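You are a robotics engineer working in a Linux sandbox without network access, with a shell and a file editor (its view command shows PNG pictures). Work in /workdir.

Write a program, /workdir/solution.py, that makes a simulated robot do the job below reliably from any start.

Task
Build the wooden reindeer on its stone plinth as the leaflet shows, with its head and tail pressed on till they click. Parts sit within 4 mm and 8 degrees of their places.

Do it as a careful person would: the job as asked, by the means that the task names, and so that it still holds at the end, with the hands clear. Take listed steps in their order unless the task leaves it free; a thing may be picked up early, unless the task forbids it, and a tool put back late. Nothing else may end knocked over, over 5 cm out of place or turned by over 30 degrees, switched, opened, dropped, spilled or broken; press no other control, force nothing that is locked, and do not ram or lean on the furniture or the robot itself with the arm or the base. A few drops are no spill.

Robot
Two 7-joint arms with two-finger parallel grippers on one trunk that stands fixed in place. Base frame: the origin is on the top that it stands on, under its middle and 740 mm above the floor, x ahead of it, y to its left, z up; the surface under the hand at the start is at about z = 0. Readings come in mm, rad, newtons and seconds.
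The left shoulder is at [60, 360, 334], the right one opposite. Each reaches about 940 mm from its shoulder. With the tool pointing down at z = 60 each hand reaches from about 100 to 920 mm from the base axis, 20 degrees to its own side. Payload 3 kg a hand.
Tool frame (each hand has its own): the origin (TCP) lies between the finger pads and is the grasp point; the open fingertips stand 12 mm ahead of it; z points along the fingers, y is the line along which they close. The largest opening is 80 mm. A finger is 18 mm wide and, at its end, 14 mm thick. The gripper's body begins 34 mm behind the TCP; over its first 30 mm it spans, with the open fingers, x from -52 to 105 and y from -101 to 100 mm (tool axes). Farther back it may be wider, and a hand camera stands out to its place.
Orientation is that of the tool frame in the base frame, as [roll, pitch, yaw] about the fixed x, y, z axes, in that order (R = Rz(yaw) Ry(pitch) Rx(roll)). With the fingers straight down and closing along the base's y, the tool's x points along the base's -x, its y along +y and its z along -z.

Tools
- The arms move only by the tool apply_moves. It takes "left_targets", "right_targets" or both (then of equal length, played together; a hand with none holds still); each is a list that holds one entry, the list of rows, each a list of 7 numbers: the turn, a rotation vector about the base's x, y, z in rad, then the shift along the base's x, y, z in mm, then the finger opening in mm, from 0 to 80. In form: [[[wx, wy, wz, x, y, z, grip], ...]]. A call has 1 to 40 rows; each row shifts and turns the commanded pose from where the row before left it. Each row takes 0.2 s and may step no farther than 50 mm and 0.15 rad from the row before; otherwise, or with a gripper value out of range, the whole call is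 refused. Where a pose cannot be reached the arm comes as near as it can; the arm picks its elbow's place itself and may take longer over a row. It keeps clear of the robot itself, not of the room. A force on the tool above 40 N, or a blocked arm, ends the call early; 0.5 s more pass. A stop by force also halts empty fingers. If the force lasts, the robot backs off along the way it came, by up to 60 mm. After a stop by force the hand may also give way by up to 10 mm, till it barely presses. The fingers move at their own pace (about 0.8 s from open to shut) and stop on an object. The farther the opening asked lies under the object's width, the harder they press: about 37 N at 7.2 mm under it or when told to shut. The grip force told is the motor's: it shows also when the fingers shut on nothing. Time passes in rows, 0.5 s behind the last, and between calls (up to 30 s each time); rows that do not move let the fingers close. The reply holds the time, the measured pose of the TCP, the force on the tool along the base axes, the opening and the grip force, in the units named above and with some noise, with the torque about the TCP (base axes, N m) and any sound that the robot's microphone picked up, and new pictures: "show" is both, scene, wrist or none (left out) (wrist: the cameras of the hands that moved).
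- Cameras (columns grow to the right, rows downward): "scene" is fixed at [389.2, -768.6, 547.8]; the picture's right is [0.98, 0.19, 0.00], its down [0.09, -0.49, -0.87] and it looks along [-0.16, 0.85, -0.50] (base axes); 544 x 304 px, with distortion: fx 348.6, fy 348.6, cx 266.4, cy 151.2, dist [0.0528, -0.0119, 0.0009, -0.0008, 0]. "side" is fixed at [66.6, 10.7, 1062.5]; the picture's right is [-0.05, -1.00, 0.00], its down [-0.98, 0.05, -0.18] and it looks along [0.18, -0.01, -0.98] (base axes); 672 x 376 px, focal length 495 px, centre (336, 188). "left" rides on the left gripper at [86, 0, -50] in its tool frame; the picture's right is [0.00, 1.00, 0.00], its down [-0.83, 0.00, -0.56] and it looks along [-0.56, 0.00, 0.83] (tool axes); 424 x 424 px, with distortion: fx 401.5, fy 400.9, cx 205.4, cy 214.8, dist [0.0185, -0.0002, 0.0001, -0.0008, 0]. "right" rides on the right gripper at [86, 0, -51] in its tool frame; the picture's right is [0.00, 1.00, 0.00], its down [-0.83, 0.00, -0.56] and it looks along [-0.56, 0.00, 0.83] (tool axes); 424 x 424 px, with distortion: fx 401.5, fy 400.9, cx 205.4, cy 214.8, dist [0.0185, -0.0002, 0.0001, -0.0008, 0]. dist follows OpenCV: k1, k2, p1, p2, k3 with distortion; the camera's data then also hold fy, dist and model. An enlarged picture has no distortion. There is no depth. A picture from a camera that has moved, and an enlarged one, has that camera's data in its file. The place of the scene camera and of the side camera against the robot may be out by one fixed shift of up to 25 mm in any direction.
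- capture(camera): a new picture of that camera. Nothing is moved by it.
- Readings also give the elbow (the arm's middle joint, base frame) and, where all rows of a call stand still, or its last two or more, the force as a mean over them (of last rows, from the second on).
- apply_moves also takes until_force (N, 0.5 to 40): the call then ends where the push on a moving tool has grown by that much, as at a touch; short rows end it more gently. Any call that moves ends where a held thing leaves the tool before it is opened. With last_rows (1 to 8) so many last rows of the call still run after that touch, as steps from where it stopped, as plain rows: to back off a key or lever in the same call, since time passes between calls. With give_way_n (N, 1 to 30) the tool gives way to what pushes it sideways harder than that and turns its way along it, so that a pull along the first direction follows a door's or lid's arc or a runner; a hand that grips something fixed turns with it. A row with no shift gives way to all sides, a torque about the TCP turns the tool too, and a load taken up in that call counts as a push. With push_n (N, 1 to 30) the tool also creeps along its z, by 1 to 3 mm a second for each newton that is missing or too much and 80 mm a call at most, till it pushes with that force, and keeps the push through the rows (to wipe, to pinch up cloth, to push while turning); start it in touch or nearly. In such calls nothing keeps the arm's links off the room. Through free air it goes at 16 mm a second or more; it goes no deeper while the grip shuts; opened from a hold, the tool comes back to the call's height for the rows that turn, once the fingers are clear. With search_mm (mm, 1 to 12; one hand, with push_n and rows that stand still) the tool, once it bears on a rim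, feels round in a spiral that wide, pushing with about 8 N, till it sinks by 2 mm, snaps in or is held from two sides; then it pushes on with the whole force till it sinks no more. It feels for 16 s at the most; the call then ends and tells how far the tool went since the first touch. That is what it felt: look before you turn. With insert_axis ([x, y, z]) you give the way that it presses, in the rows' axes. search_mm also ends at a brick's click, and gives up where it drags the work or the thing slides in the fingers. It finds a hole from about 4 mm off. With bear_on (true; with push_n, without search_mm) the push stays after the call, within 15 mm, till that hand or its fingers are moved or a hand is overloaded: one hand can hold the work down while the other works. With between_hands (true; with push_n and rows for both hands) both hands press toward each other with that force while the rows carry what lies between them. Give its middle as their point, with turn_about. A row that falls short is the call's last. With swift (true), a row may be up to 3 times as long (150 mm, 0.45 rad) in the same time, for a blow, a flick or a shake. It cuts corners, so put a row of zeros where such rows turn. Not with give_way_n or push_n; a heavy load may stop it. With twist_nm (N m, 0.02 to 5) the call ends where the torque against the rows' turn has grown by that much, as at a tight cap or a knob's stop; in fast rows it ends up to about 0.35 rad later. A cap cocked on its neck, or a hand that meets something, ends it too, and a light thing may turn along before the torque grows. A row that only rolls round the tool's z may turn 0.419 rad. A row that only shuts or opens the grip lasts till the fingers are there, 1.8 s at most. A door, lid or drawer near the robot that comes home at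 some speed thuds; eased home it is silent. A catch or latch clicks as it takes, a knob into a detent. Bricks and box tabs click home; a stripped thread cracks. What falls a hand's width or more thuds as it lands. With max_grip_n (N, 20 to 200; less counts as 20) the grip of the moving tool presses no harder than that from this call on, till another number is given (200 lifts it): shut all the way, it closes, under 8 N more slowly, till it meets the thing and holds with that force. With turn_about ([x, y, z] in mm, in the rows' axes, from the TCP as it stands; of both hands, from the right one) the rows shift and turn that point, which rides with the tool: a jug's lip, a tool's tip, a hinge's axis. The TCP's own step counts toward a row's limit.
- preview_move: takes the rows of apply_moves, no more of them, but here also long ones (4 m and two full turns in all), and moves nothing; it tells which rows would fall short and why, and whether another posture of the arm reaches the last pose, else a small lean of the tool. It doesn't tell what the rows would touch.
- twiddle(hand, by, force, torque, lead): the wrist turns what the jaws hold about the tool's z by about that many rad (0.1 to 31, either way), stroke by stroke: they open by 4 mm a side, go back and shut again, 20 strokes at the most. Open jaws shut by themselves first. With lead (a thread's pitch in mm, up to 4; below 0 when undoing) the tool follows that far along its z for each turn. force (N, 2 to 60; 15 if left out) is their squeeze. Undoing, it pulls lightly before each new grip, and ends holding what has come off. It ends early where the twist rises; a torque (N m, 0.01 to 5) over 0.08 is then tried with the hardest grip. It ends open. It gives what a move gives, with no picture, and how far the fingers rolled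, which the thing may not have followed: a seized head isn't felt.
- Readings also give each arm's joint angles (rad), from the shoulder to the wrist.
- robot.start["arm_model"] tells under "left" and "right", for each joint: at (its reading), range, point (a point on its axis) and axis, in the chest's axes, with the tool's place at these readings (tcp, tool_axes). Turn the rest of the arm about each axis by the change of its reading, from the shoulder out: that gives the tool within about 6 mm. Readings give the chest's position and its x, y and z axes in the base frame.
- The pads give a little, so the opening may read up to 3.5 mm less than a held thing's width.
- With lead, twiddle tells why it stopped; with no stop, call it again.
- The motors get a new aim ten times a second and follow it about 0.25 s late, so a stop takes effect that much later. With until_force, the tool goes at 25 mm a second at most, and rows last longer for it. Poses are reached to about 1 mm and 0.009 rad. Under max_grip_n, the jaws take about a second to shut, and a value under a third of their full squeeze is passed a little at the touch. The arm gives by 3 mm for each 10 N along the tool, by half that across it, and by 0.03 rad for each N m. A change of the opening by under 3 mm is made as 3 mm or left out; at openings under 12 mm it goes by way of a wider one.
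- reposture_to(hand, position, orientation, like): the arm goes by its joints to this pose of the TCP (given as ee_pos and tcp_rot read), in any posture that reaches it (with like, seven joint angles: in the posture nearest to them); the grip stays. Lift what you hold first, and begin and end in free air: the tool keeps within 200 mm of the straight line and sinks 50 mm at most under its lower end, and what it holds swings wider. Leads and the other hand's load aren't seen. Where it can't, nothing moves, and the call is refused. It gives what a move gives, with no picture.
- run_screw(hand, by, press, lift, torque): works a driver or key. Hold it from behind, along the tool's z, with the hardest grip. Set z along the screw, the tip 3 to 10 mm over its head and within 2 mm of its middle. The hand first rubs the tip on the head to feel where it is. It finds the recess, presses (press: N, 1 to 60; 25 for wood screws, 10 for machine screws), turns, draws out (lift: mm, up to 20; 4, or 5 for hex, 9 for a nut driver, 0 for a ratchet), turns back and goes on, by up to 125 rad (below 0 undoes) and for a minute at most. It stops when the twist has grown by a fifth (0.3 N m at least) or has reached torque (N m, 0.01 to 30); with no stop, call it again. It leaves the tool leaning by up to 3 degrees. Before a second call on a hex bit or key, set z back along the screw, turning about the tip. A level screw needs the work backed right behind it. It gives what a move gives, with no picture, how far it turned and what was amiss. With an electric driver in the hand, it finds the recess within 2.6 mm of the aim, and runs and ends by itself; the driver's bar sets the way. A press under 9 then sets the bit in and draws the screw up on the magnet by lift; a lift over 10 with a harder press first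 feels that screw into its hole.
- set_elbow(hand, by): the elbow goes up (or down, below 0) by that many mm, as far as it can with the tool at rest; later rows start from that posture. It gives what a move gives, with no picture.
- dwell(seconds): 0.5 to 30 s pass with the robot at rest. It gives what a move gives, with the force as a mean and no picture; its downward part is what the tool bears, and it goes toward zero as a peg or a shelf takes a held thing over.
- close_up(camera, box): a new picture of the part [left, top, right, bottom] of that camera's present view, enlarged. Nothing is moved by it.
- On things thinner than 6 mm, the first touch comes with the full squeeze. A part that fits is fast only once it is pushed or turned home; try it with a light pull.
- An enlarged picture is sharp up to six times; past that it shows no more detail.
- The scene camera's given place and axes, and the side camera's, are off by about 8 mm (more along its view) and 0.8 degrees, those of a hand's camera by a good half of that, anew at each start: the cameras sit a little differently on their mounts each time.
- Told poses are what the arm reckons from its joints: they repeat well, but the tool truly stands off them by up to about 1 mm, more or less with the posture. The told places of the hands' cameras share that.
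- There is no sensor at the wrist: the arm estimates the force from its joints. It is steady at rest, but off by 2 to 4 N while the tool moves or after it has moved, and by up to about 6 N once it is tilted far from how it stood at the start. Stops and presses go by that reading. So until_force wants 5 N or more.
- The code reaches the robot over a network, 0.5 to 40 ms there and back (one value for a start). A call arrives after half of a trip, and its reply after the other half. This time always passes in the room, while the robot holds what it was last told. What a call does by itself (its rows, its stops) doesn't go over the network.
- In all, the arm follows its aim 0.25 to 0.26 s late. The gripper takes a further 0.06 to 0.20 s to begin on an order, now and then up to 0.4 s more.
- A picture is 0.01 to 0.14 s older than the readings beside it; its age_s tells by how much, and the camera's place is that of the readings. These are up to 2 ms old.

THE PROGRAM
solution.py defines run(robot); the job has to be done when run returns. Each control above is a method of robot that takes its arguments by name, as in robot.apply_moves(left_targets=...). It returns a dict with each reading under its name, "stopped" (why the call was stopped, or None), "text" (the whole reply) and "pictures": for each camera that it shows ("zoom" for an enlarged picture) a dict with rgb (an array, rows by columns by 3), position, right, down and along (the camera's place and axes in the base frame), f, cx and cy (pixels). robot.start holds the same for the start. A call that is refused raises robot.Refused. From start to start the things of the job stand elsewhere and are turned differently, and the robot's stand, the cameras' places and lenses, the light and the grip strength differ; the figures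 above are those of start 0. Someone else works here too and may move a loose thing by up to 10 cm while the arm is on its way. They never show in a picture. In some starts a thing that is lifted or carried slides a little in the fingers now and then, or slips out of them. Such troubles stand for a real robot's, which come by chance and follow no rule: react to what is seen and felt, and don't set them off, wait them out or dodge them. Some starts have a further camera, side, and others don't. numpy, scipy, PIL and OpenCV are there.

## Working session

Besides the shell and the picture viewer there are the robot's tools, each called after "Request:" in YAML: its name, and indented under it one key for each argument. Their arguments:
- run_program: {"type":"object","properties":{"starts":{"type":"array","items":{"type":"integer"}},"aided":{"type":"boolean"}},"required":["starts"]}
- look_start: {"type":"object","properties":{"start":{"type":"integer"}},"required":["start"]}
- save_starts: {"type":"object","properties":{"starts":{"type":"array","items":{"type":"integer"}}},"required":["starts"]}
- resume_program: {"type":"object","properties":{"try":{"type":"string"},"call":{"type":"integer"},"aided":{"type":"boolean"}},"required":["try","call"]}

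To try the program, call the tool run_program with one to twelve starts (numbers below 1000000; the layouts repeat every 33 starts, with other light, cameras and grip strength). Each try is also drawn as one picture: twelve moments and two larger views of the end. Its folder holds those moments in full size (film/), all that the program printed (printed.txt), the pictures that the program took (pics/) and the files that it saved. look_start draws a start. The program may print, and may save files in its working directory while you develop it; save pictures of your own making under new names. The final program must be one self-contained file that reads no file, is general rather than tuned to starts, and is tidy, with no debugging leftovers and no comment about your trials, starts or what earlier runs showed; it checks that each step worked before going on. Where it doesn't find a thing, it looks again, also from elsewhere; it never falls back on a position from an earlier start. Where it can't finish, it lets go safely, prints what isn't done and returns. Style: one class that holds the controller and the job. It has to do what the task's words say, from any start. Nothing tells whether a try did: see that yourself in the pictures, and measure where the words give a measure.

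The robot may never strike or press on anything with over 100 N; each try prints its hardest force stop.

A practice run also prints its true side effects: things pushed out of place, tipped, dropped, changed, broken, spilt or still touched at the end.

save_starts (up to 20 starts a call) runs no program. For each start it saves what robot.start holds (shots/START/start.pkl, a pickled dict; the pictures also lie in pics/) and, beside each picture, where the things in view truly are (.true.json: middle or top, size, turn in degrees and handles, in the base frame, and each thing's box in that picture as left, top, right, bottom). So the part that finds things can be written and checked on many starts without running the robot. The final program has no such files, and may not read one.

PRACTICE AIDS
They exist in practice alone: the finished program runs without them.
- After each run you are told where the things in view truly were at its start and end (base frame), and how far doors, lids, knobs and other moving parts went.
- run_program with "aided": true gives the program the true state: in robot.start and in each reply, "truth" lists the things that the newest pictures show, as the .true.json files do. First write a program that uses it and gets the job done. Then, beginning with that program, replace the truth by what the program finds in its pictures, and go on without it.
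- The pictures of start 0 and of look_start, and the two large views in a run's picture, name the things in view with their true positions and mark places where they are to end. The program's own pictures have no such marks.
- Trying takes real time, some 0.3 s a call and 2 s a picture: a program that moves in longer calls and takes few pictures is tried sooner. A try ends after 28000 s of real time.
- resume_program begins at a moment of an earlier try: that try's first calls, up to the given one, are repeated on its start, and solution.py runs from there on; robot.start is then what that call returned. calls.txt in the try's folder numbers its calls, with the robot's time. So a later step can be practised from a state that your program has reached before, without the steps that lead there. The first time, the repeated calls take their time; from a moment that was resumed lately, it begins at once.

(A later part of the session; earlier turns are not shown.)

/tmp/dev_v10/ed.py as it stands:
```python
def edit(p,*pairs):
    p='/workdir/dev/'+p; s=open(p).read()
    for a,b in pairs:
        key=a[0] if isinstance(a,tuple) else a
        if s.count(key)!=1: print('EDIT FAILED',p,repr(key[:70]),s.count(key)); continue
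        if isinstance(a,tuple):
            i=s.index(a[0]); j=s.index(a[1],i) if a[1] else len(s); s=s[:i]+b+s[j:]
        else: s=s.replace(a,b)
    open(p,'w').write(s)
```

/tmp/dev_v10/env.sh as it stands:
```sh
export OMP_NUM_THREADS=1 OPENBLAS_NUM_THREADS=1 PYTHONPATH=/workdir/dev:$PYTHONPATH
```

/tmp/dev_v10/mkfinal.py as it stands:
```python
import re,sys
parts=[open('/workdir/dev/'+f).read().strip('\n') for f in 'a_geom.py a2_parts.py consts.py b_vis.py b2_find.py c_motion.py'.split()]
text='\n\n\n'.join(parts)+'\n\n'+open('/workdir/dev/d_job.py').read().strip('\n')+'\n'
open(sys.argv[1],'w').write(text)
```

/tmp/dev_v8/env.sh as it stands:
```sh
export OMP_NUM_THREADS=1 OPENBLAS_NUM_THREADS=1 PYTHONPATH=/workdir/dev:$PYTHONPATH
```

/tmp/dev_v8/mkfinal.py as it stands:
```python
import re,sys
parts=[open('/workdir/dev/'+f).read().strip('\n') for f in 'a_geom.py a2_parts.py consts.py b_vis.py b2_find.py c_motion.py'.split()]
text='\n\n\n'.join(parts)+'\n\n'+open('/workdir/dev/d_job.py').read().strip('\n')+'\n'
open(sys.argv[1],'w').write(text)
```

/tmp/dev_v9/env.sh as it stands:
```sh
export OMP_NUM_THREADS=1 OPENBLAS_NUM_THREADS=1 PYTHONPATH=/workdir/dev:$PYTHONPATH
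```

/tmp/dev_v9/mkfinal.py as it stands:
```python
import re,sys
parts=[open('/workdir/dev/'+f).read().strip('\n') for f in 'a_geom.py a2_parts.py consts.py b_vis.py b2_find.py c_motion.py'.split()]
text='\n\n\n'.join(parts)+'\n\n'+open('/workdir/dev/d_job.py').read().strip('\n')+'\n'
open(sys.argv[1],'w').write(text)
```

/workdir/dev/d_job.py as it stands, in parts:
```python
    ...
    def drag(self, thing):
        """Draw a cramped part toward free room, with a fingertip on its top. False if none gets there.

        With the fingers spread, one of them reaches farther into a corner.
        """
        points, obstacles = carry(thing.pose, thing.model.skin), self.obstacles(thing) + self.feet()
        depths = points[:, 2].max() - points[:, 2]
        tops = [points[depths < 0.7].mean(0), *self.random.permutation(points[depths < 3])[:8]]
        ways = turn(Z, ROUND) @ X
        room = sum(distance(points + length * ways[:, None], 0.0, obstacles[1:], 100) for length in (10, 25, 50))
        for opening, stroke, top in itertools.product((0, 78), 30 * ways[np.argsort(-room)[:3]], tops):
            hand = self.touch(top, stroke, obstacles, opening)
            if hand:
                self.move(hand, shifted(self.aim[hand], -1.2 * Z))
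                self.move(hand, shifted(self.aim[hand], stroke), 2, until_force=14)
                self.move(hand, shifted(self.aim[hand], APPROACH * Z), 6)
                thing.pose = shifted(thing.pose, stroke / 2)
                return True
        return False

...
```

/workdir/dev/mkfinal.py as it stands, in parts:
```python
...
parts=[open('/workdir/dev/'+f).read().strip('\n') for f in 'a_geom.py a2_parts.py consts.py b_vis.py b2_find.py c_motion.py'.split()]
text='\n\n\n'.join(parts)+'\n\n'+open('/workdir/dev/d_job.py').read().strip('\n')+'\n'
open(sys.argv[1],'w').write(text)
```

```bash
cd /workdir; cut -c1-200 runs/037_start557/trace.txt | head -60
```

```text
6 inspect: True left collar mid [588.8  78.3   6.7] [588.8  78.3   6.7] yaw 3.9 tilt 1.4 agree [0.86] 
6 best_plan: None (61s)
6 pinch_plan: None (4s)
6 blocker: None 
11 lower: True [34.   6.   1.2] F [-0.1 -1.8  2.8] gap 0.0 off  
11 touch: left [562.5  70.1  27. ] yaw -104.8 tilt 139.9 gap 0.0 
14 drag: DRAG 
14 fit_part: collar FALSE (68s)
22 inspect: True left collar mid [588.5  73.    7.3] [588.5  73.    7.3] yaw -0.7 tilt 1.5 agree [0.86] 
22 best_plan: None (61s)
22 pinch_plan: None (4s)
22 blocker: None 
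27 lower: True [34.   6.   1.2] F [1.5 0.  0.9] gap 0.0 off  
27 touch: left [562.5  63.8  26.5] yaw -105.2 tilt 140.2 gap 0.0 
30 drag: DRAG 
30 fit_part: collar FALSE (69s)
37 inspect: True left collar mid [588.9  73.2   6.9] [588.9  73.2   6.9] yaw -1.3 tilt 1.5 agree [0.87] 
56 follow_sheet: [457. 316.   0.] yaw 3.3 tilt 0.8 match 0.66 
56 search: [335.5 -12.6  22.1] yaw 72.8 tilt 0.1 boards ['[284.9 319.7  18.4] yaw 90.0 tilt 0.1', '[ 302.9 -311.4   18.3] yaw 81.6 tilt 0.0']
      tail [ 294. -356.   28.] tilt 1 sc 0.87
      head [ 220. -301.   32.] tilt 1 sc 0.72
      antler [ 331. -230.   42.] tilt 2 sc 0.70
      antler [ 323. -289.   43.] tilt 3 sc 0.68
      collar [589.  73.   7.] tilt 1 sc 0.00 (21s)
56 best_plan: None (61s)
56 pinch_plan: None (4s)
56 blocker: None 
60 lower: True [34.   6.   1.2] F [1.2 0.8 2.6] gap 0.0 off  
60 touch: left [565.2  74.9  26. ] yaw 75.0 tilt 124.8 gap 0.0 
63 drag: DRAG 
63 fit_part: collar FALSE (89s)
69 inspect: True left collar mid [589.1  43.6   6.5] [589.1  43.6   6.5] yaw -0.7 tilt 1.2 agree [0.82] 
88 follow_sheet: [456.5 313.7  -0. ] yaw 3.2 tilt 0.1 match 0.62 
88 search: [335.5 -12.6  22.1] yaw 72.8 tilt 0.1 boards ['[284.9 319.7  18.4] yaw 90.0 tilt 0.1', '[ 302.9 -311.4   18.3] yaw 81.6 tilt 0.0']
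      tail [ 294. -356.   27.] tilt 1 sc 0.87
      head [ 220. -300.   30.] tilt 1 sc 0.71
      antler [ 332. -229.   42.] tilt 3 sc 0.71
      antler [ 323. -289.   42.] tilt 3 sc 0.71
      collar [589.  44.   7.] tilt 1 sc 0.00 (15s)
88 best_plan: None (61s)
88 pinch_plan: None (5s)
88 blocker: None 
92 lower: True [34.   6.   1.2] F [1.2 0.2 0.2] gap 0.0 off  
92 touch: left [577.5  45.   27. ] yaw 59.9 tilt 139.8 gap 0.0 
95 drag: DRAG 
95 fit_part: collar FALSE (83s)
102 inspect: True left collar mid [585.6  37.9   6.4] [585.6  37.9   6.4] yaw -2.1 tilt 1.5 agree [0.84] 
102 best_plan: left cost 5.6 w 36 hold [ 7.9  0.  -7.9] slant 44 45 goal [322.8 -53.9 138. ] yaw 13.2 tilt 179.9 q [ 0.49  0.86  0.28  1.71 -1.13  1.14 -0.64] [0.5  0.39 0.29 2.12 0.59 1.18 0.64] (9s)
107 come_near: True left last apply_moves dq [ 0.01 -0.   -0.02 -0.    0.01 -0.01 -0.  ] 
116 lift: True left collar tare -inf after [0.4, 0.2, 0.9] 
116 pick: True gap 33.8 force [1.3 0.5 0.9] shift [ 0.59 -0.17  0.48] agree [0.83] 
120 watch: ok 0 [-0.01 -0.24 -0.05  2.77  0.93  1.43 -1.35] 
124 measure: True agree [0.83] n 2 inhand [ 0.3  0.7  0.   1.1  0.  -0.7] off [-0.4  0.5  0.  -1.2 -1.3 68. ] base [-0.1  0.  -0.1  0.   0.5  0.6] 
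128 watch: ok 1 [ 0.1   0.03 -0.02  2.25  0.68  1.39 -2.9 ] 
129 measure: True agree [0.86] n 3 inhand [ 0.2  1.3  0.1  0.7 -0.2 -0.7] off [-0.3  0.5 -0.1 -0.  -0.5 52.3] base [-0.1  0.2 -0.1  0.3  0.5  0.4] 
132 measure: True agree [0.83] n 2 inhand [ 0.2  0.9  0.1  0.6 -0.2 -0.4] off [-0.3 -1.4 -0.2 -0.3 -0.4 44. ] base [0.2 1.3 0.1 1.  0.8 1.1] 
137 align: h 1.2 off [-0.1 -0.1 -0.1  0.4 -0.2 43.8] 
139 lower: True [48  7  1] F [-0.2 -1.7  2.1] gap 33.8 off [-0.3 -0.2 -0.2  1.1 -0.5  0. ] 
143 seen_on_seat: seen agree [0.83] n 2 off [-0.2 -1.6 -2.4  0.3  0.1 -0.4] 
143 fit_part: DONE collar mid [322.8 -53.9 138. ] rel [43.  0. 46.] yaw -2.5 tilt 0.0 t=854
```

View /workdir/runs/037_start557/film.png

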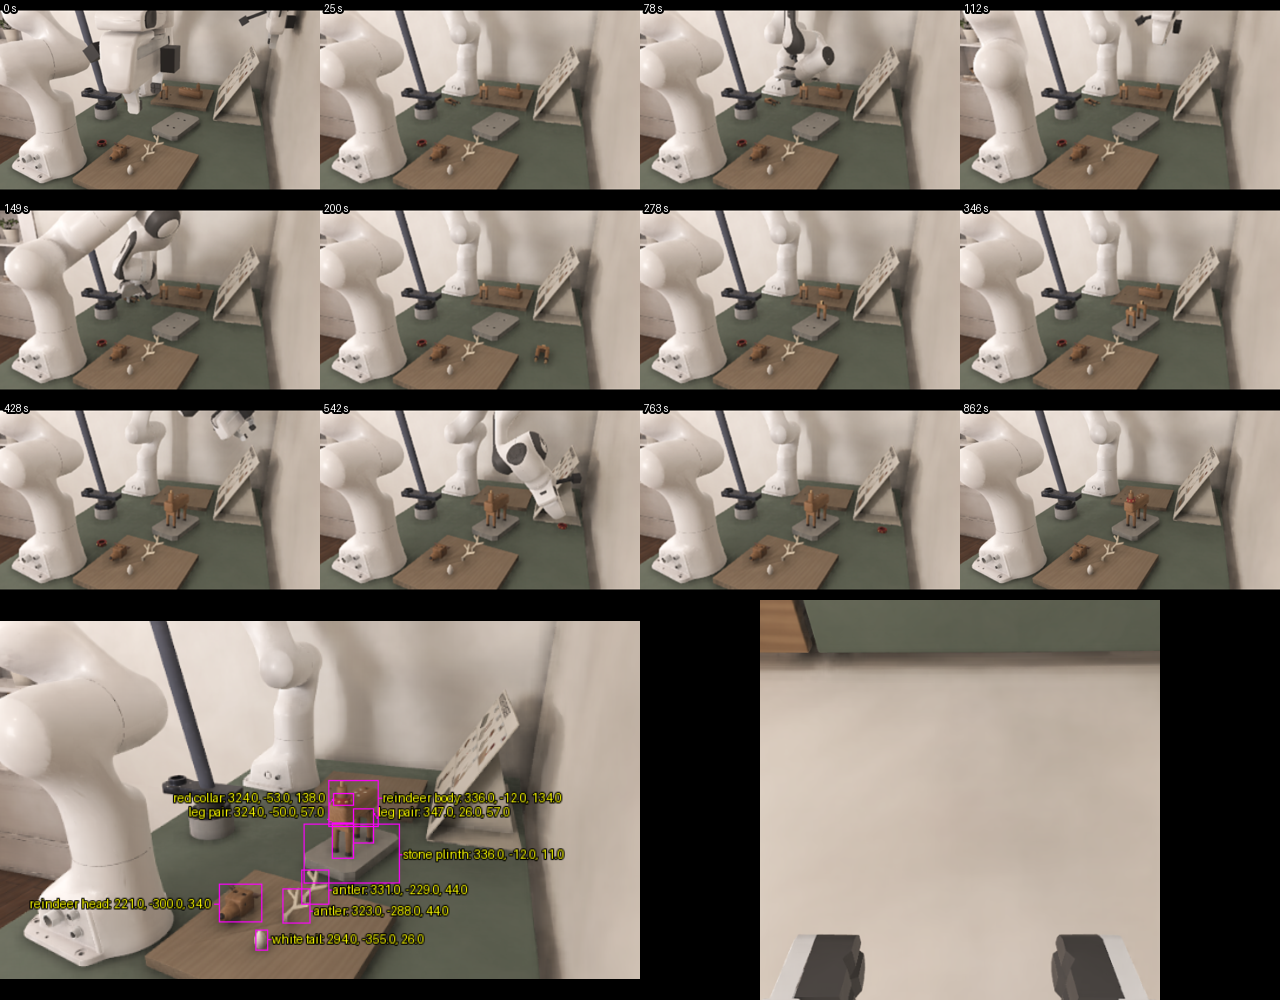

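```bash
cd /workdir; . dev/env.sh; cd dev; python - <<'E'
from ed import edit
edit('d_job.py',
('''        With the fingers spread, one of them reaches farther into a corner.
''','''        With the fingers spread, one of them reaches farther into a corner, and into the collar's hole.
'''),
("for opening, stroke, top in itertools.product((0, 78), 30 * ways[np.argsort(-room)[:3]], tops):","for top, opening, stroke in itertools.product(tops, (78, 0), 30 * ways[np.argsort(-room)[:3]]):"))
E
cd ..; python dev/mkresume.py /tmp/state_036_start557_312.pkl 1; python -c "import solution; print('ok')"
```

```text
ok
```

Request:
resume_program:
  try: "036_start557"
  call: 312

```text
start 557: the program ran to its end; ended at 916 s after 170 calls; force stops 0; side effects: none; picture: runs/038_start557/film.png
truly, at the start (base frame, mm): stone plinth middle [336.0, -12.0, 11.0], turned -107.0 degrees; leg pair middle [200.0, 235.0, 53.0], turned -90.0 degrees; leg pair middle [44.0, 173.0, 8.0], turned 156.0 degrees; reindeer body middle [321.0, 315.0, 60.0], turned -18.0 degrees; red collar middle [115.0, -223.0, 6.0], turned 101.0 degrees; antler middle [331.0, -229.0, 44.0], turned -98.0 degrees; antler middle [323.0, -288.0, 44.0], turned -98.0 degrees; reindeer head middle [221.0, -300.0, 34.0], turned -98.0 degrees; white tail middle [294.0, -355.0, 26.0], turned -98.0 degrees; second reindeer parts board middle [305.0, -311.0, 13.0], turned -98.0 degrees; reindeer leaflet middle [552.0, 319.0, 133.0], turned -87.0 degrees
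truly, at the end (base frame, mm): stone plinth middle [336.0, -12.0, 11.0], turned -107.0 degrees; leg pair middle [324.0, -50.0, 57.0], turned -107.0 degrees; leg pair middle [347.0, 26.0, 57.0], turned -107.0 degrees; reindeer body middle [336.0, -12.0, 134.0], turned -107.0 degrees; red collar middle [324.0, -53.0, 138.0], turned -133.0 degrees; antler middle [331.0, -229.0, 44.0], turned -98.0 degrees; antler middle [323.0, -288.0, 44.0], turned -98.0 degrees; reindeer head middle [221.0, -300.0, 34.0], turned -98.0 degrees; white tail middle [294.0, -355.0, 26.0], turned -98.0 degrees
```

```bash
cd /workdir; grep -v "^      " runs/038_start557/trace.txt | cut -c1-170 | head -40
```

```text
6 inspect: True left collar mid [588.8  78.4   6.9] [588.8  78.4   6.9] yaw 4.0 tilt 1.6 agree [0.86] 
6 best_plan: None (61s)
6 pinch_plan: None (4s)
6 blocker: None 
11 lower: True [34.   6.   1.2] F [ 0.  -0.5  1.3] gap 78.5 off  
11 touch: left [541.8  58.5  26.8] yaw -74.6 tilt 140.1 gap 78.5 
14 drag: DRAG 
14 fit_part: collar FALSE (67s)
20 inspect: True left collar mid [588.6  80.7   6.4] [588.6  80.7   6.4] yaw 0.1 tilt 1.4 agree [0.85] 
39 follow_sheet: [456.5 310.7   0.9] yaw 3.3 tilt 0.6 match 0.62 
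39 search: [335.5 -12.6  22.1] yaw 72.8 tilt 0.1 boards ['[284.9 319.7  18.4] yaw 90.0 tilt 0.1', '[ 302.9 -311.4   18.3] yaw 81.6 tilt 0.0']
39 best_plan: None (60s)
39 pinch_plan: None (4s)
39 blocker: None 
51 lower: True [34.   6.   1.2] F [0.7 0.5 2.8] gap 78.5 off  
51 touch: left [549.   65.7  25.8] yaw 90.3 tilt 124.9 gap 78.5 
54 drag: DRAG 
54 fit_part: collar FALSE (91s)
60 inspect: True left collar mid [588.5  50.6   6.2] [588.5  50.6   6.2] yaw -3.1 tilt 1.5 agree [0.85] 
80 follow_sheet: [456.5 309.6   0.2] yaw 3.2 tilt 0.5 match 0.59 
80 search: [335.5 -12.6  22.1] yaw 72.8 tilt 0.1 boards ['[284.9 319.7  18.4] yaw 90.0 tilt 0.1', '[ 302.9 -311.4   18.3] yaw 81.6 tilt 0.0']
80 best_plan: None (60s)
80 pinch_plan: None (4s)
80 blocker: None 
86 lower: True [34.   6.   1.2] F [ 0.8 -1.2  1.4] gap 78.5 off  
86 touch: left [540.3  45.9  26.3] yaw -89.8 tilt 160.1 gap 78.5 
89 drag: DRAG 
89 fit_part: collar FALSE (91s)
95 inspect: True left collar mid [588.9  45.6   6.1] [588.9  45.6   6.1] yaw -0.1 tilt 1.4 agree [0.86] 
95 best_plan: None (59s)
95 pinch_plan: None (4s)
95 blocker: None 
101 lower: False [34.   6.   1.2] F [-0.2 -0.6  1.7] gap 78.5 off  
101 touch: left [540.8  41.   20.3] yaw -89.8 tilt 160.1 gap 78.5 
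104 drag: DRAG 
104 fit_part: collar FALSE (67s)
110 inspect: True left collar mid [578.   15.6   6. ] [578.   15.6   6. ] yaw 1.4 tilt 1.2 agree [0.85] 
129 follow_sheet: [456.5 314.6  -0.1] yaw 3.2 tilt 0.2 match 0.62 
129 search: [335.5 -12.6  22.1] yaw 72.8 tilt 0.1 boards ['[284.9 319.7  18.4] yaw 90.0 tilt 0.1', '[ 302.9 -311.4   18.3] yaw 81.6 tilt 0.0']
129 best_plan: right cost 3.2 w 36 hold [ -2.9   0.  -10.8] slant 14 15 goal [322.8 -53.9 138. ] yaw 163.2 tilt 179.9 q [ 0.5   0.73  0.12  2.   -0.02  0.17 -0.21] [ 0.49
```

```bash
cd /workdir; grep -c "drag: DRAG" runs/*/trace.txt | grep -v ":0"; for f in $(grep -l "drag: DRAG" runs/0[0-2]*/trace.txt runs/03[0-5]*/trace.txt); do echo $f; grep -E "inspect|touch: (left|right)|drag:" $f | grep -B2 -A1 "drag:" | cut -c1-130 | head -16; done
```

```text
runs/015_start101/trace.txt:10
runs/015_start102/trace.txt:1
runs/015_start117/trace.txt:1
runs/016_start135/trace.txt:1
runs/017_start152/trace.txt:13
runs/017_start154/trace.txt:11
runs/017_start160/trace.txt:5
runs/019_start216/trace.txt:11
runs/036_start557/trace.txt:23
runs/037_start557/trace.txt:4
runs/038_start557/trace.txt:4
runs/015_start101/trace.txt
352 inspect: True right antler mid [ 299.7 -294.6   43.8] [ 280.6 -293.8   18.1] yaw -92.6 tilt 2.8 agree [0.62] 
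357 touch: left [ 210.2 -300.2   65. ] yaw 60.2 tilt 160.0 
360 drag: DRAG 
367 inspect: True right head mid [ 199.6 -316.4   33.6] [ 199.9 -300.1   17.2] yaw -90.9 tilt 0.6 agree [0.76] 
373 inspect: True right antler mid [ 300.5 -293.5   44.3] [ 281.3 -292.9   18.6] yaw -92.4 tilt 3.0 agree [0.63] 
378 touch: left [ 211.7 -303.9   65.1] yaw 60.0 tilt 160.0 
381 drag: DRAG 
389 inspect: True right head mid [ 199.6 -315.9   33.2] [ 199.7 -299.5   16.8] yaw -89.8 tilt 0.5 agree [0.75] 
393 inspect: True right antler mid [ 300.3 -293.7   43. ] [ 281.  -292.9   17.3] yaw -93.0 tilt 3.1 agree [0.58] 
398 touch: left [ 209.3 -301.4   64.9] yaw 60.1 tilt 160.0 
401 drag: DRAG 
408 inspect: True right head mid [ 200.1 -315.6   33.3] [ 199.6 -299.2   17. ] yaw -88.3 tilt 0.5 agree [0.76] 
412 inspect: True right antler mid [ 300.2 -293.2   44.3] [ 281.  -292.5   18.6] yaw -92.7 tilt 3.0 agree [0.60] 
417 touch: left [ 208.7 -301.4   64.9] yaw 60.2 tilt 160.2 
420 drag: DRAG 
427 inspect: True right head mid [ 200.8 -316.    33.4] [ 199.7 -299.6   17. ] yaw -86.0 tilt 0.6 agree [0.76] 
runs/015_start102/trace.txt
492 inspect: True right tail mid [ 441.1 -193.4   10.5] [ 434.2 -189.3   11. ] yaw 84.6 tilt 93.2 agree [0.79] 
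496 touch: right [ 451.6 -195.6   29.2] yaw -89.8 tilt 179.9 
499 drag: DRAG 
503 inspect: True right tail mid [ 429.7 -185.7   10.7] [ 422.7 -181.9   11.1] yaw -157.0 tilt 93.2 agree [0.82] 
runs/015_start117/trace.txt
51 inspect: True left leg mid [ 88.6 220.1   9.2] [ 83.3 185.5   8.7] yaw 65.7 tilt 89.0 agree [0.81] 
54 drag: DRAG 
59 inspect: True left leg mid [ 88.6 220.1   9.3] [ 83.3 185.5   8.7] yaw 67.1 tilt 89.0 agree [0.82] (6s)
runs/016_start135/trace.txt
402 inspect: True right tail mid [ 441.4 -192.9   10.2] [ 434.5 -188.8   10.6] yaw -158.6 tilt 92.9 agree [0.72] 
406 touch: right [ 451.4 -196.5   29.1] yaw -90.1 tilt 179.9 
409 drag: DRAG 
413 inspect: True right tail mid [ 428.8 -185.6   10.4] [ 421.8 -181.7   10.8] yaw 93.1 tilt 93.2 agree [0.82] 
runs/017_start152/trace.txt
501 inspect: True right antler mid [ 172.9 -333.5    3.6] [ 159.2 -362.5    4.2] yaw -85.4 tilt 90.6 agree [0.69] 
501 inspect: True right antler mid [ 172.9 -333.5    3.6] [ 159.2 -362.5    4.2] yaw -85.4 tilt 90.6 agree [0.69] (11s)
504 drag: DRAG 
509 inspect: True right antler mid [ 172.9 -333.6    3.6] [ 159.2 -362.6    4.2] yaw -81.2 tilt 90.5 agree [0.69] 
512 drag: DRAG 
517 inspect: True right antler mid [ 173.  -333.8    3.6] [ 159.3 -362.8    4.2] yaw -92.9 tilt 90.6 agree [0.69] 
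520 drag: DRAG 
525 inspect: True right antler mid [ 173.  -333.6    3.6] [ 159.3 -362.7    4.2] yaw -85.9 tilt 90.6 agree [0.70] 
528 drag: DRAG 
534 inspect: True right antler mid [ 173.1 -333.8    3.7] [ 159.4 -362.9    4.3] yaw -84.9 tilt 90.6 agree [0.69] 
537 drag: DRAG 
542 inspect: True right antler mid [ 173.1 -333.5    3.7] [ 159.4 -362.6    4.4] yaw -78.1 tilt 90.5 agree [0.69] 
545 drag: DRAG 
550 inspect: True right antler mid [ 173.1 -333.9    3.6] [ 159.3 -363.     4.3] yaw -86.1 tilt 90.6 agree [0.69] 
553 drag: DRAG 
558 inspect: True right antler mid [ 172.9 -333.8    3.6] [ 159.2 -362.9    4.2] yaw -88.0 tilt 90.6 agree [0.69] 
runs/017_start154/trace.txt
359 inspect: True left head mid [651.3  77.9  16.4] [667.6  75.9  32.7] yaw 173.6 tilt 179.1 agree [0.79] 
359 inspect: True left head mid [651.3  77.9  16.4] [667.6  75.9  32.7] yaw 173.6 tilt 179.1 agree [0.79] (11s)
363 drag: DRAG 
369 inspect: True left head mid [651.1  77.6  16.1] [667.3  75.7  32.5] yaw 173.6 tilt 179.4 agree [0.80] 
374 drag: DRAG 
381 inspect: True left head mid [651.   77.9  16. ] [667.3  76.1  32.4] yaw 173.5 tilt 179.4 agree [0.80] 
386 drag: DRAG 
392 inspect: True left head mid [651.4  78.   16.4] [667.6  75.9  32.7] yaw 173.6 tilt 179.1 agree [0.80] 
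397 drag: DRAG 
403 inspect: True left head mid [651.   77.7  16. ] [667.2  75.8  32.4] yaw 173.5 tilt 179.3 agree [0.80] 
407 drag: DRAG 
413 inspect: True left head mid [651.4  77.6  16.1] [667.7  75.8  32.5] yaw 173.5 tilt 179.4 agree [0.81] 
417 drag: DRAG 
423 inspect: True left head mid [651.1  77.5  16.1] [667.4  75.7  32.4] yaw 173.6 tilt 179.5 agree [0.81] 
428 drag: DRAG 
434 inspect: True left head mid [651.3  77.8  16.1] [667.6  75.9  32.4] yaw 173.6 tilt 179.5 agree [0.80] 
runs/017_start160/trace.txt
345 inspect: True right head mid [ 298.8 -308.6   35.6] [ 285.4 -290.    38.6] yaw -98.1 tilt 79.9 agree [0.67] (11s)
350 touch: left [ 310.3 -286.9   90.5] yaw 0.0 tilt 179.8 
353 drag: DRAG 
359 inspect: True right head mid [ 296.  -326.3   35.6] [ 282.1 -308.1   38.6] yaw -96.5 tilt 80.1 agree [0.69] 
364 touch: left [ 307.2 -303.4   90.5] yaw 0.2 tilt 179.9 
367 drag: DRAG 
373 inspect: True right head mid [ 283.9 -351.    35.6] [ 269.9 -332.8   38.6] yaw -96.2 tilt 80.0 agree [0.73] (8s)
378 touch: left [ 295.3 -328.5   90.6] yaw 0.0 tilt 179.7 
381 drag: DRAG 
388 inspect: True right head mid [ 281.  -369.    35.7] [ 265.4 -352.2   38.7] yaw -91.2 tilt 80.1 agree [0.55] 
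394 touch: left [ 290.4 -345.7   90.4] yaw 0.2 tilt 179.9 
397 drag: DRAG 
404 inspect: True right head mid [ 277.3 -397.3   38.2] [ 262.1 -379.8   37.2] yaw -92.4 tilt 78.9 agree [0.56] 
415 inspect: True right head mid [ 277.1 -395.6   35.7] [ 261.5 -378.7   38.6] yaw -91.3 tilt 79.9 agree [0.57] 
421 touch: left [ 286.6 -373.    90.6] yaw 0.2 tilt 179.9 
424 drag: DRAG 
runs/019_start216/trace.txt
215 inspect: True left leg mid [461.3  96.3   7.8] [468.8  62.1   7.3] yaw 100.3 tilt 89.1 agree [0.76] 
215 inspect: True left leg mid [461.3  96.3   7.8] [468.8  62.1   7.3] yaw 100.3 tilt 89.1 agree [0.76] (14s)
218 drag: DRAG 
223 inspect: True left leg mid [461.6  95.8   7.7] [469.1  61.7   7. ] yaw 98.3 tilt 88.7 agree [0.77] 
227 drag: DRAG 
232 inspect: True left leg mid [461.5  95.8   7.7] [469.1  61.6   7. ] yaw 96.3 tilt 88.7 agree [0.77] 
236 drag: DRAG 
242 inspect: True left leg mid [461.5  95.7   7.7] [469.   61.5   6.9] yaw 95.8 tilt 88.7 agree [0.77] 
246 drag: DRAG 
251 inspect: True left leg mid [461.5  95.9   7.7] [469.1  61.7   7. ] yaw 98.2 tilt 88.8 agree [0.76] 
255 drag: DRAG 
260 inspect: True left leg mid [461.5  95.8   7.7] [469.   61.6   6.9] yaw 97.4 tilt 88.7 agree [0.77] 
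264 drag: DRAG 
269 inspect: True left leg mid [461.4  95.8   7.7] [468.9  61.6   6.9] yaw 97.3 tilt 88.7 agree [0.77] 
273 drag: DRAG 
279 inspect: True left leg mid [461.6  95.7   7.7] [469.2  61.6   6.9] yaw 99.0 tilt 88.7 agree [0.77] 
```

```bash
cd /workdir; . dev/env.sh; python dev/mkfinal.py /workdir/solution.py; awk 'length>130' solution.py | wc -l; wc -l solution.py; python -c "import solution; print('ok')"; python -m pyflakes solution.py 2>&1 | head; diff /tmp/solution_v10.py solution.py; rm -rf /tmp/dev_v11; cp -r dev /tmp/dev_v11; cp solution.py /tmp/solution_v11.py
```

```text
0
2232 solution.py
ok
python3.13: No module named pyflakes
1810a1811,1818
>     def tare(self, hand):
>         """The upward force that is read for an empty hand after it has risen."""
>         start = self.aim[hand]
>         self.move(hand, shifted(start, 6 * Z), 3)
>         reading = self.force(hand)[2]
>         self.move(hand, start, 3)
>         return reading
> 
1817a1826
>             plan.tare = self.tare(hand) if pegged(thing) else -np.inf
1836a1846,1856
>     def lift(self, hand, plan):
>         """Lift the gripped part. If it is too heavy, because its board hangs on a jammed peg, set it back and return False."""
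>         start = self.aim[hand]
>         for share, step in ((0.27, 3), (0.73, 10)):
>             if self.holding(hand):
>                 self.move(hand, shifted(self.aim[hand], share * plan.lift), step)
>             if self.holding(hand) and self.force(hand)[2] < plan.tare - 4.7:
>                 self.move(hand, start, 2, until_force=14)
>                 return False
>         return True
> 
1845c1865
<         if not (self.holding(hand) and -plan.give < self.gap(hand) - plan.width < 4):
---
>         if not (self.holding(hand) and -plan.give < self.gap(hand) - plan.width < 4 and self.lift(hand, plan)):
1849,1851d1868
<         for share, step in ((0.27, 3), (0.73, 10)):
<             if self.holding(hand):
<                 self.move(hand, shifted(self.aim[hand], share * plan.lift), step)
2008c2025
<         if not self.holding(hand) or self.shortfall(hand, plan) > part.depth - 3:
---
>         if not (self.holding(hand) and -3 < self.shortfall(hand, plan) < part.depth - 3):
2028,2029c2045,2050
<         return any(self.holding(hand) and self.line_up(hand, plan, 0.54 - 0.03 * attempt)
<                    and self.slide_home(hand, plan, attempt > 0) for attempt in range(4))
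---
>         if any(self.holding(hand) and self.line_up(hand, plan, 0.54 - 0.03 * attempt)
>                and self.slide_home(hand, plan, attempt > 0) for attempt in range(4)):
>             return True
>         if self.holding(hand) and self.shortfall(hand, plan) < -3:
>             raise RuntimeError(f"the {PARTS[kind].parent} is no longer in its place")
>         return False
2046,2051c2067,2072
<     def touch(self, point, stroke, obstacles):
<         """Set a hand's shut fingertips on a point, with room to make a stroke from there. Returns the hand, or None."""
<         slants = np.array([-40, -20, 0, 20, 40])
<         tips = [[(-slant / 6, y, 12.3) for y in (-11, -7, 7, 11)] for slant in slants]
<         tools = (frame(point, downward(range(0, 360, 30), slants))[:, :, None] @ inverse(frame(tips))).reshape(-1, 4, 4)
<         room = np.minimum.reduce([np.minimum(finger_room(at, 0, obstacles), palm_room(at, obstacles))
---
>     def touch(self, point, stroke, obstacles, opening=0):
>         """Set a fingertip on a point, with room to make a stroke from there. Returns the hand, or None."""
>         slants = np.array([-55, -40, -20, 0, 20, 40, 55])
>         tips = [[(x, y + np.sign(y) * opening / 2, 12.3) for y in (-11, -7, 7, 11)] for x in np.clip(-slants / 6, -7, 7)]
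>         tools = (frame(point, downward(ROUND, slants))[:, :, None] @ inverse(frame(tips))).reshape(-1, 4, 4)
>         room = np.minimum.reduce([np.minimum(finger_room(at, opening, obstacles), palm_room(at, obstacles))
2058c2079
<             self.jaws(hand, 0)
---
>             self.jaws(hand, opening)
2075c2096,2099
<         """Draw a cramped part toward free room, with the fingertips on its top. False if they can't get there."""
---
>         """Draw a cramped part toward free room, with a fingertip on its top. False if none gets there.
> 
>         With the fingers spread, one of them reaches farther into a corner, and into the collar's hole.
>         """
2081,2082c2105,2106
<         for stroke, top in itertools.product(30 * ways[np.argsort(-room)[:3]], tops):
<             hand = self.touch(top, stroke, obstacles)
---
>         for top, opening, stroke in itertools.product(tops, (78, 0), 30 * ways[np.argsort(-room)[:3]]):
>             hand = self.touch(top, stroke, obstacles, opening)
```

Request:
run_program:
  starts: [560,563,566,571,575,582,590,592]

```text
start 560: the program ran to its end; ended at 813 s after 488 calls; force stops 0; side effects: none; picture: runs/039_start560/film.png
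truly, at the start (base frame, mm): stone plinth middle [321.0, 33.0, 11.0], turned 110.0 degrees; leg pair middle [263.0, 256.0, 53.0], turned -93.0 degrees; leg pair middle [156.0, 203.0, 8.0], turned 88.0 degrees; reindeer body middle [309.0, 392.0, 60.0], turned -117.0 degrees; red collar middle [155.0, -143.0, 6.0], turned -138.0 degrees; antler middle [335.0, -189.0, 44.0], turned -90.0 degrees; antler middle [336.0, -249.0, 44.0], turned -90.0 degrees; reindeer head middle [236.0, -276.0, 34.0], turned -90.0 degrees; white tail middle [316.0, -320.0, 26.0], turned -90.0 degrees; reindeer leaflet middle [618.0, 267.0, 133.0], turned -89.0 degrees; second reindeer parts board middle [321.0, -275.0, 13.0], turned -90.0 degrees; first reindeer parts board middle [352.0, 337.0, 9.0], turned -93.0 degrees
truly, at the end (base frame, mm): stone plinth middle [321.0, 33.0, 11.0], turned 110.0 degrees; leg pair middle [307.0, 71.0, 57.0], turned 110.0 degrees; leg pair middle [335.0, -5.0, 57.0], turned 110.0 degrees; reindeer body middle [321.0, 34.0, 134.0], turned -70.0 degrees; red collar middle [336.0, -8.0, 138.0], turned -41.0 degrees; antler middle [361.0, 5.0, 223.0], turned -70.0 degrees; antler middle [309.0, -14.0, 223.0], turned 110.0 degrees; reindeer head middle [342.0, -22.0, 181.0], turned -70.0 degrees; white tail middle [305.0, 79.0, 140.0], turned -37.0 degrees

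start 563: the program ran to its end; ended at 1041 s after 584 calls; force stops 0; side effects: none; picture: runs/039_start563/film.png
truly, at the start (base frame, mm): stone plinth middle [371.0, -29.0, 11.0], turned -127.0 degrees; leg pair middle [261.0, 187.0, 53.0], turned -90.0 degrees; leg pair middle [133.0, 164.0, 8.0], turned -54.0 degrees; reindeer body middle [322.0, 305.0, 60.0], turned -17.0 degrees; red collar middle [141.0, -233.0, 17.0], turned 52.0 degrees; antler middle [304.0, -235.0, 44.0], turned -93.0 degrees; antler middle [301.0, -295.0, 44.0], turned -93.0 degrees; reindeer head middle [201.0, -317.0, 34.0], turned -93.0 degrees; white tail middle [339.0, -489.0, 8.0], turned -17.0 degrees; second reindeer parts board middle [286.0, -319.0, 13.0], turned -93.0 degrees; reindeer leaflet middle [621.0, 233.0, 133.0], turned -91.0 degrees
truly, at the end (base frame, mm): stone plinth middle [371.0, -29.0, 11.0], turned -127.0 degrees; leg pair middle [348.0, -61.0, 57.0], turned -127.0 degrees; leg pair middle [396.0, 3.0, 57.0], turned -127.0 degrees; reindeer body middle [372.0, -28.0, 134.0], turned -127.0 degrees; red collar middle [347.0, -63.0, 138.0], turned -24.0 degrees; antler middle [370.0, -78.0, 222.0], turned -128.0 degrees; antler middle [326.0, -44.0, 223.0], turned 52.0 degrees; reindeer head middle [336.0, -76.0, 180.0], turned -128.0 degrees; white tail middle [400.0, 10.0, 140.0], turned 52.0 degrees

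start 566: the program ran to its end; ended at 753 s after 462 calls; force stops 0; side effects: none; picture: runs/039_start566/film.png
truly, at the start (base frame, mm): stone plinth middle [320.0, 72.0, 11.0], turned 110.0 degrees; leg pair middle [138.0, 234.0, 8.0], turned 146.0 degrees; leg pair middle [259.0, 363.0, 53.0], turned -90.0 degrees; reindeer body middle [435.0, 352.0, 60.0], turned -164.0 degrees; red collar middle [128.0, -129.0, 16.0], turned 170.0 degrees; antler middle [297.0, -132.0, 44.0], turned -81.0 degrees; antler middle [306.0, -191.0, 44.0], turned -81.0 degrees; reindeer head middle [213.0, -234.0, 34.0], turned -81.0 degrees; white tail middle [370.0, -386.0, 8.0], turned -3.0 degrees; second reindeer parts board middle [296.0, -218.0, 13.0], turned -81.0 degrees; reindeer leaflet middle [625.0, 349.0, 133.0], turned -90.0 degrees; first reindeer parts board middle [344.0, 378.0, 9.0], turned -90.0 degrees
truly, at the end (base frame, mm): stone plinth middle [320.0, 72.0, 11.0], turned 110.0 degrees; leg pair middle [334.0, 34.0, 57.0], turned -70.0 degrees; leg pair middle [307.0, 110.0, 57.0], turned -70.0 degrees; reindeer body middle [320.0, 73.0, 134.0], turned -71.0 degrees; red collar middle [334.0, 32.0, 138.0], turned 168.0 degrees; antler middle [307.0, 25.0, 222.0], turned 109.0 degrees; antler middle [359.0, 45.0, 223.0], turned -71.0 degrees; reindeer head middle [340.0, 16.0, 181.0], turned -71.0 degrees; white tail middle [304.0, 118.0, 141.0], turned 75.0 degrees

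start 571: the program ran to its end; ended at 756 s after 469 calls; force stops 0; side effects: none; picture: runs/039_start571/film.png
truly, at the start (base frame, mm): stone plinth middle [387.0, -60.0, 11.0], turned -160.0 degrees; leg pair middle [139.0, 205.0, 8.0], turned -78.0 degrees; leg pair middle [262.0, 305.0, 53.0], turned -90.0 degrees; reindeer body middle [394.0, 322.0, 60.0], turned -157.0 degrees; red collar middle [154.0, -210.0, 6.0], turned -19.0 degrees; antler middle [358.0, -247.0, 44.0], turned -84.0 degrees; antler middle [364.0, -307.0, 44.0], turned -84.0 degrees; reindeer head middle [268.0, -343.0, 34.0], turned -84.0 degrees; white tail middle [352.0, -378.0, 26.0], turned -84.0 degrees; reindeer leaflet middle [617.0, 207.0, 133.0], turned -91.0 degrees; second reindeer parts board middle [353.0, -333.0, 13.0], turned -84.0 degrees
truly, at the end (base frame, mm): stone plinth middle [387.0, -60.0, 11.0], turned -160.0 degrees; leg pair middle [425.0, -46.0, 57.0], turned 20.0 degrees; leg pair middle [350.0, -74.0, 57.0], turned 20.0 degrees; reindeer body middle [388.0, -60.0, 134.0], turned -159.0 degrees; red collar middle [348.0, -76.0, 138.0], turned 33.0 degrees; antler middle [341.0, -48.0, 223.0], turned 20.0 degrees; antler middle [361.0, -100.0, 223.0], turned -160.0 degrees; reindeer head middle [333.0, -81.0, 181.0], turned -160.0 degrees; white tail middle [433.0, -43.0, 140.0], turned -84.0 degrees

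start 575: the program ran to its end; ended at 833 s after 526 calls; force stops 0; side effects: none; picture: runs/039_start575/film.png
truly, at the start (base frame, mm): stone plinth middle [346.0, -59.0, 11.0], turned 9.0 degrees; leg pair middle [137.0, 132.0, 8.0], turned -103.0 degrees; leg pair middle [269.0, 288.0, 53.0], turned -86.0 degrees; reindeer body middle [391.0, 228.0, 60.0], turned -139.0 degrees; red collar middle [151.0, -246.0, 6.0], turned -10.0 degrees; antler middle [363.0, -259.0, 44.0], turned -85.0 degrees; antler middle [368.0, -319.0, 44.0], turned -85.0 degrees; reindeer head middle [271.0, -354.0, 34.0], turned -85.0 degrees; white tail middle [355.0, -391.0, 26.0], turned -85.0 degrees; reindeer leaflet middle [618.0, 210.0, 133.0], turned -89.0 degrees; second reindeer parts board middle [356.0, -345.0, 13.0], turned -85.0 degrees
truly, at the end (base frame, mm): stone plinth middle [347.0, -59.0, 11.0], turned 9.0 degrees; leg pair middle [386.0, -53.0, 57.0], turned 8.0 degrees; leg pair middle [307.0, -65.0, 57.0], turned 9.0 degrees; reindeer body middle [347.0, -59.0, 134.0], turned 8.0 degrees; red collar middle [389.0, -53.0, 138.0], turned -53.0 degrees; antler middle [382.0, -25.0, 222.0], turned 8.0 degrees; antler middle [391.0, -80.0, 223.0], turned -172.0 degrees; reindeer head middle [405.0, -50.0, 181.0], turned 8.0 degrees; white tail middle [299.0, -66.0, 140.0], turned 47.0 degrees

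start 582: the program ran to its end; ended at 863 s after 530 calls; force stops 0; side effects: none; picture: runs/039_start582/film.png
truly, at the start (base frame, mm): stone plinth middle [330.0, -64.0, 11.0], turned -23.0 degrees; leg pair middle [132.0, 156.0, 8.0], turned -69.0 degrees; leg pair middle [266.0, 219.0, 53.0], turned -90.0 degrees; reindeer body middle [341.0, 273.0, 60.0], turned -5.0 degrees; red collar middle [256.0, -309.0, 24.0], turned 54.0 degrees; antler middle [354.0, -327.0, 44.0], turned -76.0 degrees; antler middle [368.0, -386.0, 44.0], turned -76.0 degrees; reindeer head middle [277.0, -435.0, 34.0], turned -76.0 degrees; white tail middle [365.0, -458.0, 26.0], turned -76.0 degrees; second reindeer parts board middle [360.0, -413.0, 13.0], turned -76.0 degrees; reindeer leaflet middle [606.0, 244.0, 133.0], turned -90.0 degrees; first reindeer parts board middle [351.0, 234.0, 9.0], turned -90.0 degrees
truly, at the end (base frame, mm): stone plinth middle [330.0, -64.0, 11.0], turned -23.0 degrees; leg pair middle [366.0, -80.0, 57.0], turned 157.0 degrees; leg pair middle [293.0, -48.0, 57.0], turned 157.0 degrees; reindeer body middle [330.0, -64.0, 134.0], turned -24.0 degrees; red collar middle [369.0, -80.0, 138.0], turned 88.0 degrees; antler middle [379.0, -55.0, 222.0], turned -23.0 degrees; antler middle [356.0, -106.0, 222.0], turned 157.0 degrees; reindeer head middle [384.0, -88.0, 180.0], turned -23.0 degrees; white tail middle [286.0, -44.0, 140.0], turned 56.0 degrees

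start 590: the program ran to its end; ended at 812 s after 482 calls; force stops 0; side effects: none; picture: runs/039_start590/film.png
truly, at the start (base frame, mm): stone plinth middle [336.0, -12.0, 11.0], turned -107.0 degrees; leg pair middle [200.0, 235.0, 53.0], turned -90.0 degrees; leg pair middle [44.0, 173.0, 8.0], turned 156.0 degrees; reindeer body middle [321.0, 315.0, 60.0], turned -18.0 degrees; red collar middle [115.0, -223.0, 6.0], turned 101.0 degrees; antler middle [331.0, -229.0, 44.0], turned -98.0 degrees; antler middle [323.0, -288.0, 44.0], turned -98.0 degrees; reindeer head middle [221.0, -300.0, 34.0], turned -98.0 degrees; white tail middle [294.0, -355.0, 26.0], turned -98.0 degrees; second reindeer parts board middle [305.0, -311.0, 13.0], turned -98.0 degrees; reindeer leaflet middle [552.0, 319.0, 133.0], turned -87.0 degrees
truly, at the end (base frame, mm): stone plinth middle [336.0, -12.0, 11.0], turned -107.0 degrees; leg pair middle [324.0, -51.0, 57.0], turned -107.0 degrees; leg pair middle [348.0, 26.0, 57.0], turned -107.0 degrees; reindeer body middle [337.0, -13.0, 134.0], turned -107.0 degrees; red collar middle [324.0, -54.0, 138.0], turned 26.0 degrees; antler middle [351.0, -61.0, 222.0], turned -108.0 degrees; antler middle [298.0, -43.0, 222.0], turned 72.0 degrees; reindeer head middle [319.0, -69.0, 180.0], turned -108.0 degrees; white tail middle [351.0, 33.0, 140.0], turned -111.0 degrees

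start 592: the program ran to its end; ended at 801 s after 508 calls; force stops 0; side effects: none; picture: runs/039_start592/film.png
truly, at the start (base frame, mm): stone plinth middle [319.0, 80.0, 11.0], turned 34.0 degrees; leg pair middle [203.0, 213.0, 8.0], turned -131.0 degrees; leg pair middle [262.0, 402.0, 53.0], turned -96.0 degrees; reindeer body middle [349.0, 398.0, 60.0], turned -73.0 degrees; red collar middle [182.0, -92.0, 17.0], turned -152.0 degrees; antler middle [295.0, -140.0, 44.0], turned -84.0 degrees; antler middle [301.0, -200.0, 44.0], turned -84.0 degrees; reindeer head middle [205.0, -236.0, 34.0], turned -84.0 degrees; white tail middle [353.0, -388.0, 8.0], turned 169.0 degrees; reindeer leaflet middle [619.0, 318.0, 133.0], turned -90.0 degrees
truly, at the end (base frame, mm): stone plinth middle [319.0, 80.0, 11.0], turned 34.0 degrees; leg pair middle [352.0, 102.0, 57.0], turned 35.0 degrees; leg pair middle [285.0, 58.0, 57.0], turned -146.0 degrees; reindeer body middle [319.0, 79.0, 134.0], turned 34.0 degrees; red collar middle [354.0, 103.0, 138.0], turned -41.0 degrees; antler middle [337.0, 125.0, 222.0], turned 35.0 degrees; antler middle [369.0, 80.0, 222.0], turned -145.0 degrees; reindeer head middle [368.0, 113.0, 180.0], turned 35.0 degrees; white tail middle [279.0, 52.0, 140.0], turned -86.0 degrees
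```

```bash
cd /workdir; wc -c runs/039_*/printed.txt; cat runs/039_*/printed.txt; ls runs/039_start563; grep -c . runs/039_start563/calls.txt; head -5 runs/039_start563/calls.txt; grep -il "left the tool\|thud" runs/039_*/calls.txt
```

```text
0 runs/039_start560/printed.txt
0 runs/039_start563/printed.txt
0 runs/039_start566/printed.txt
0 runs/039_start571/printed.txt
0 runs/039_start575/printed.txt
0 runs/039_start582/printed.txt
0 runs/039_start590/printed.txt
0 runs/039_start592/printed.txt
0 total
calls.txt
film
film.png
pics
printed.txt
solution.py
584
1 1.1 s apply_moves
2 3.4 s reposture_to
3 4.6 s apply_moves
4 6.1 s reposture_to
5 7.8 s reposture_to
```

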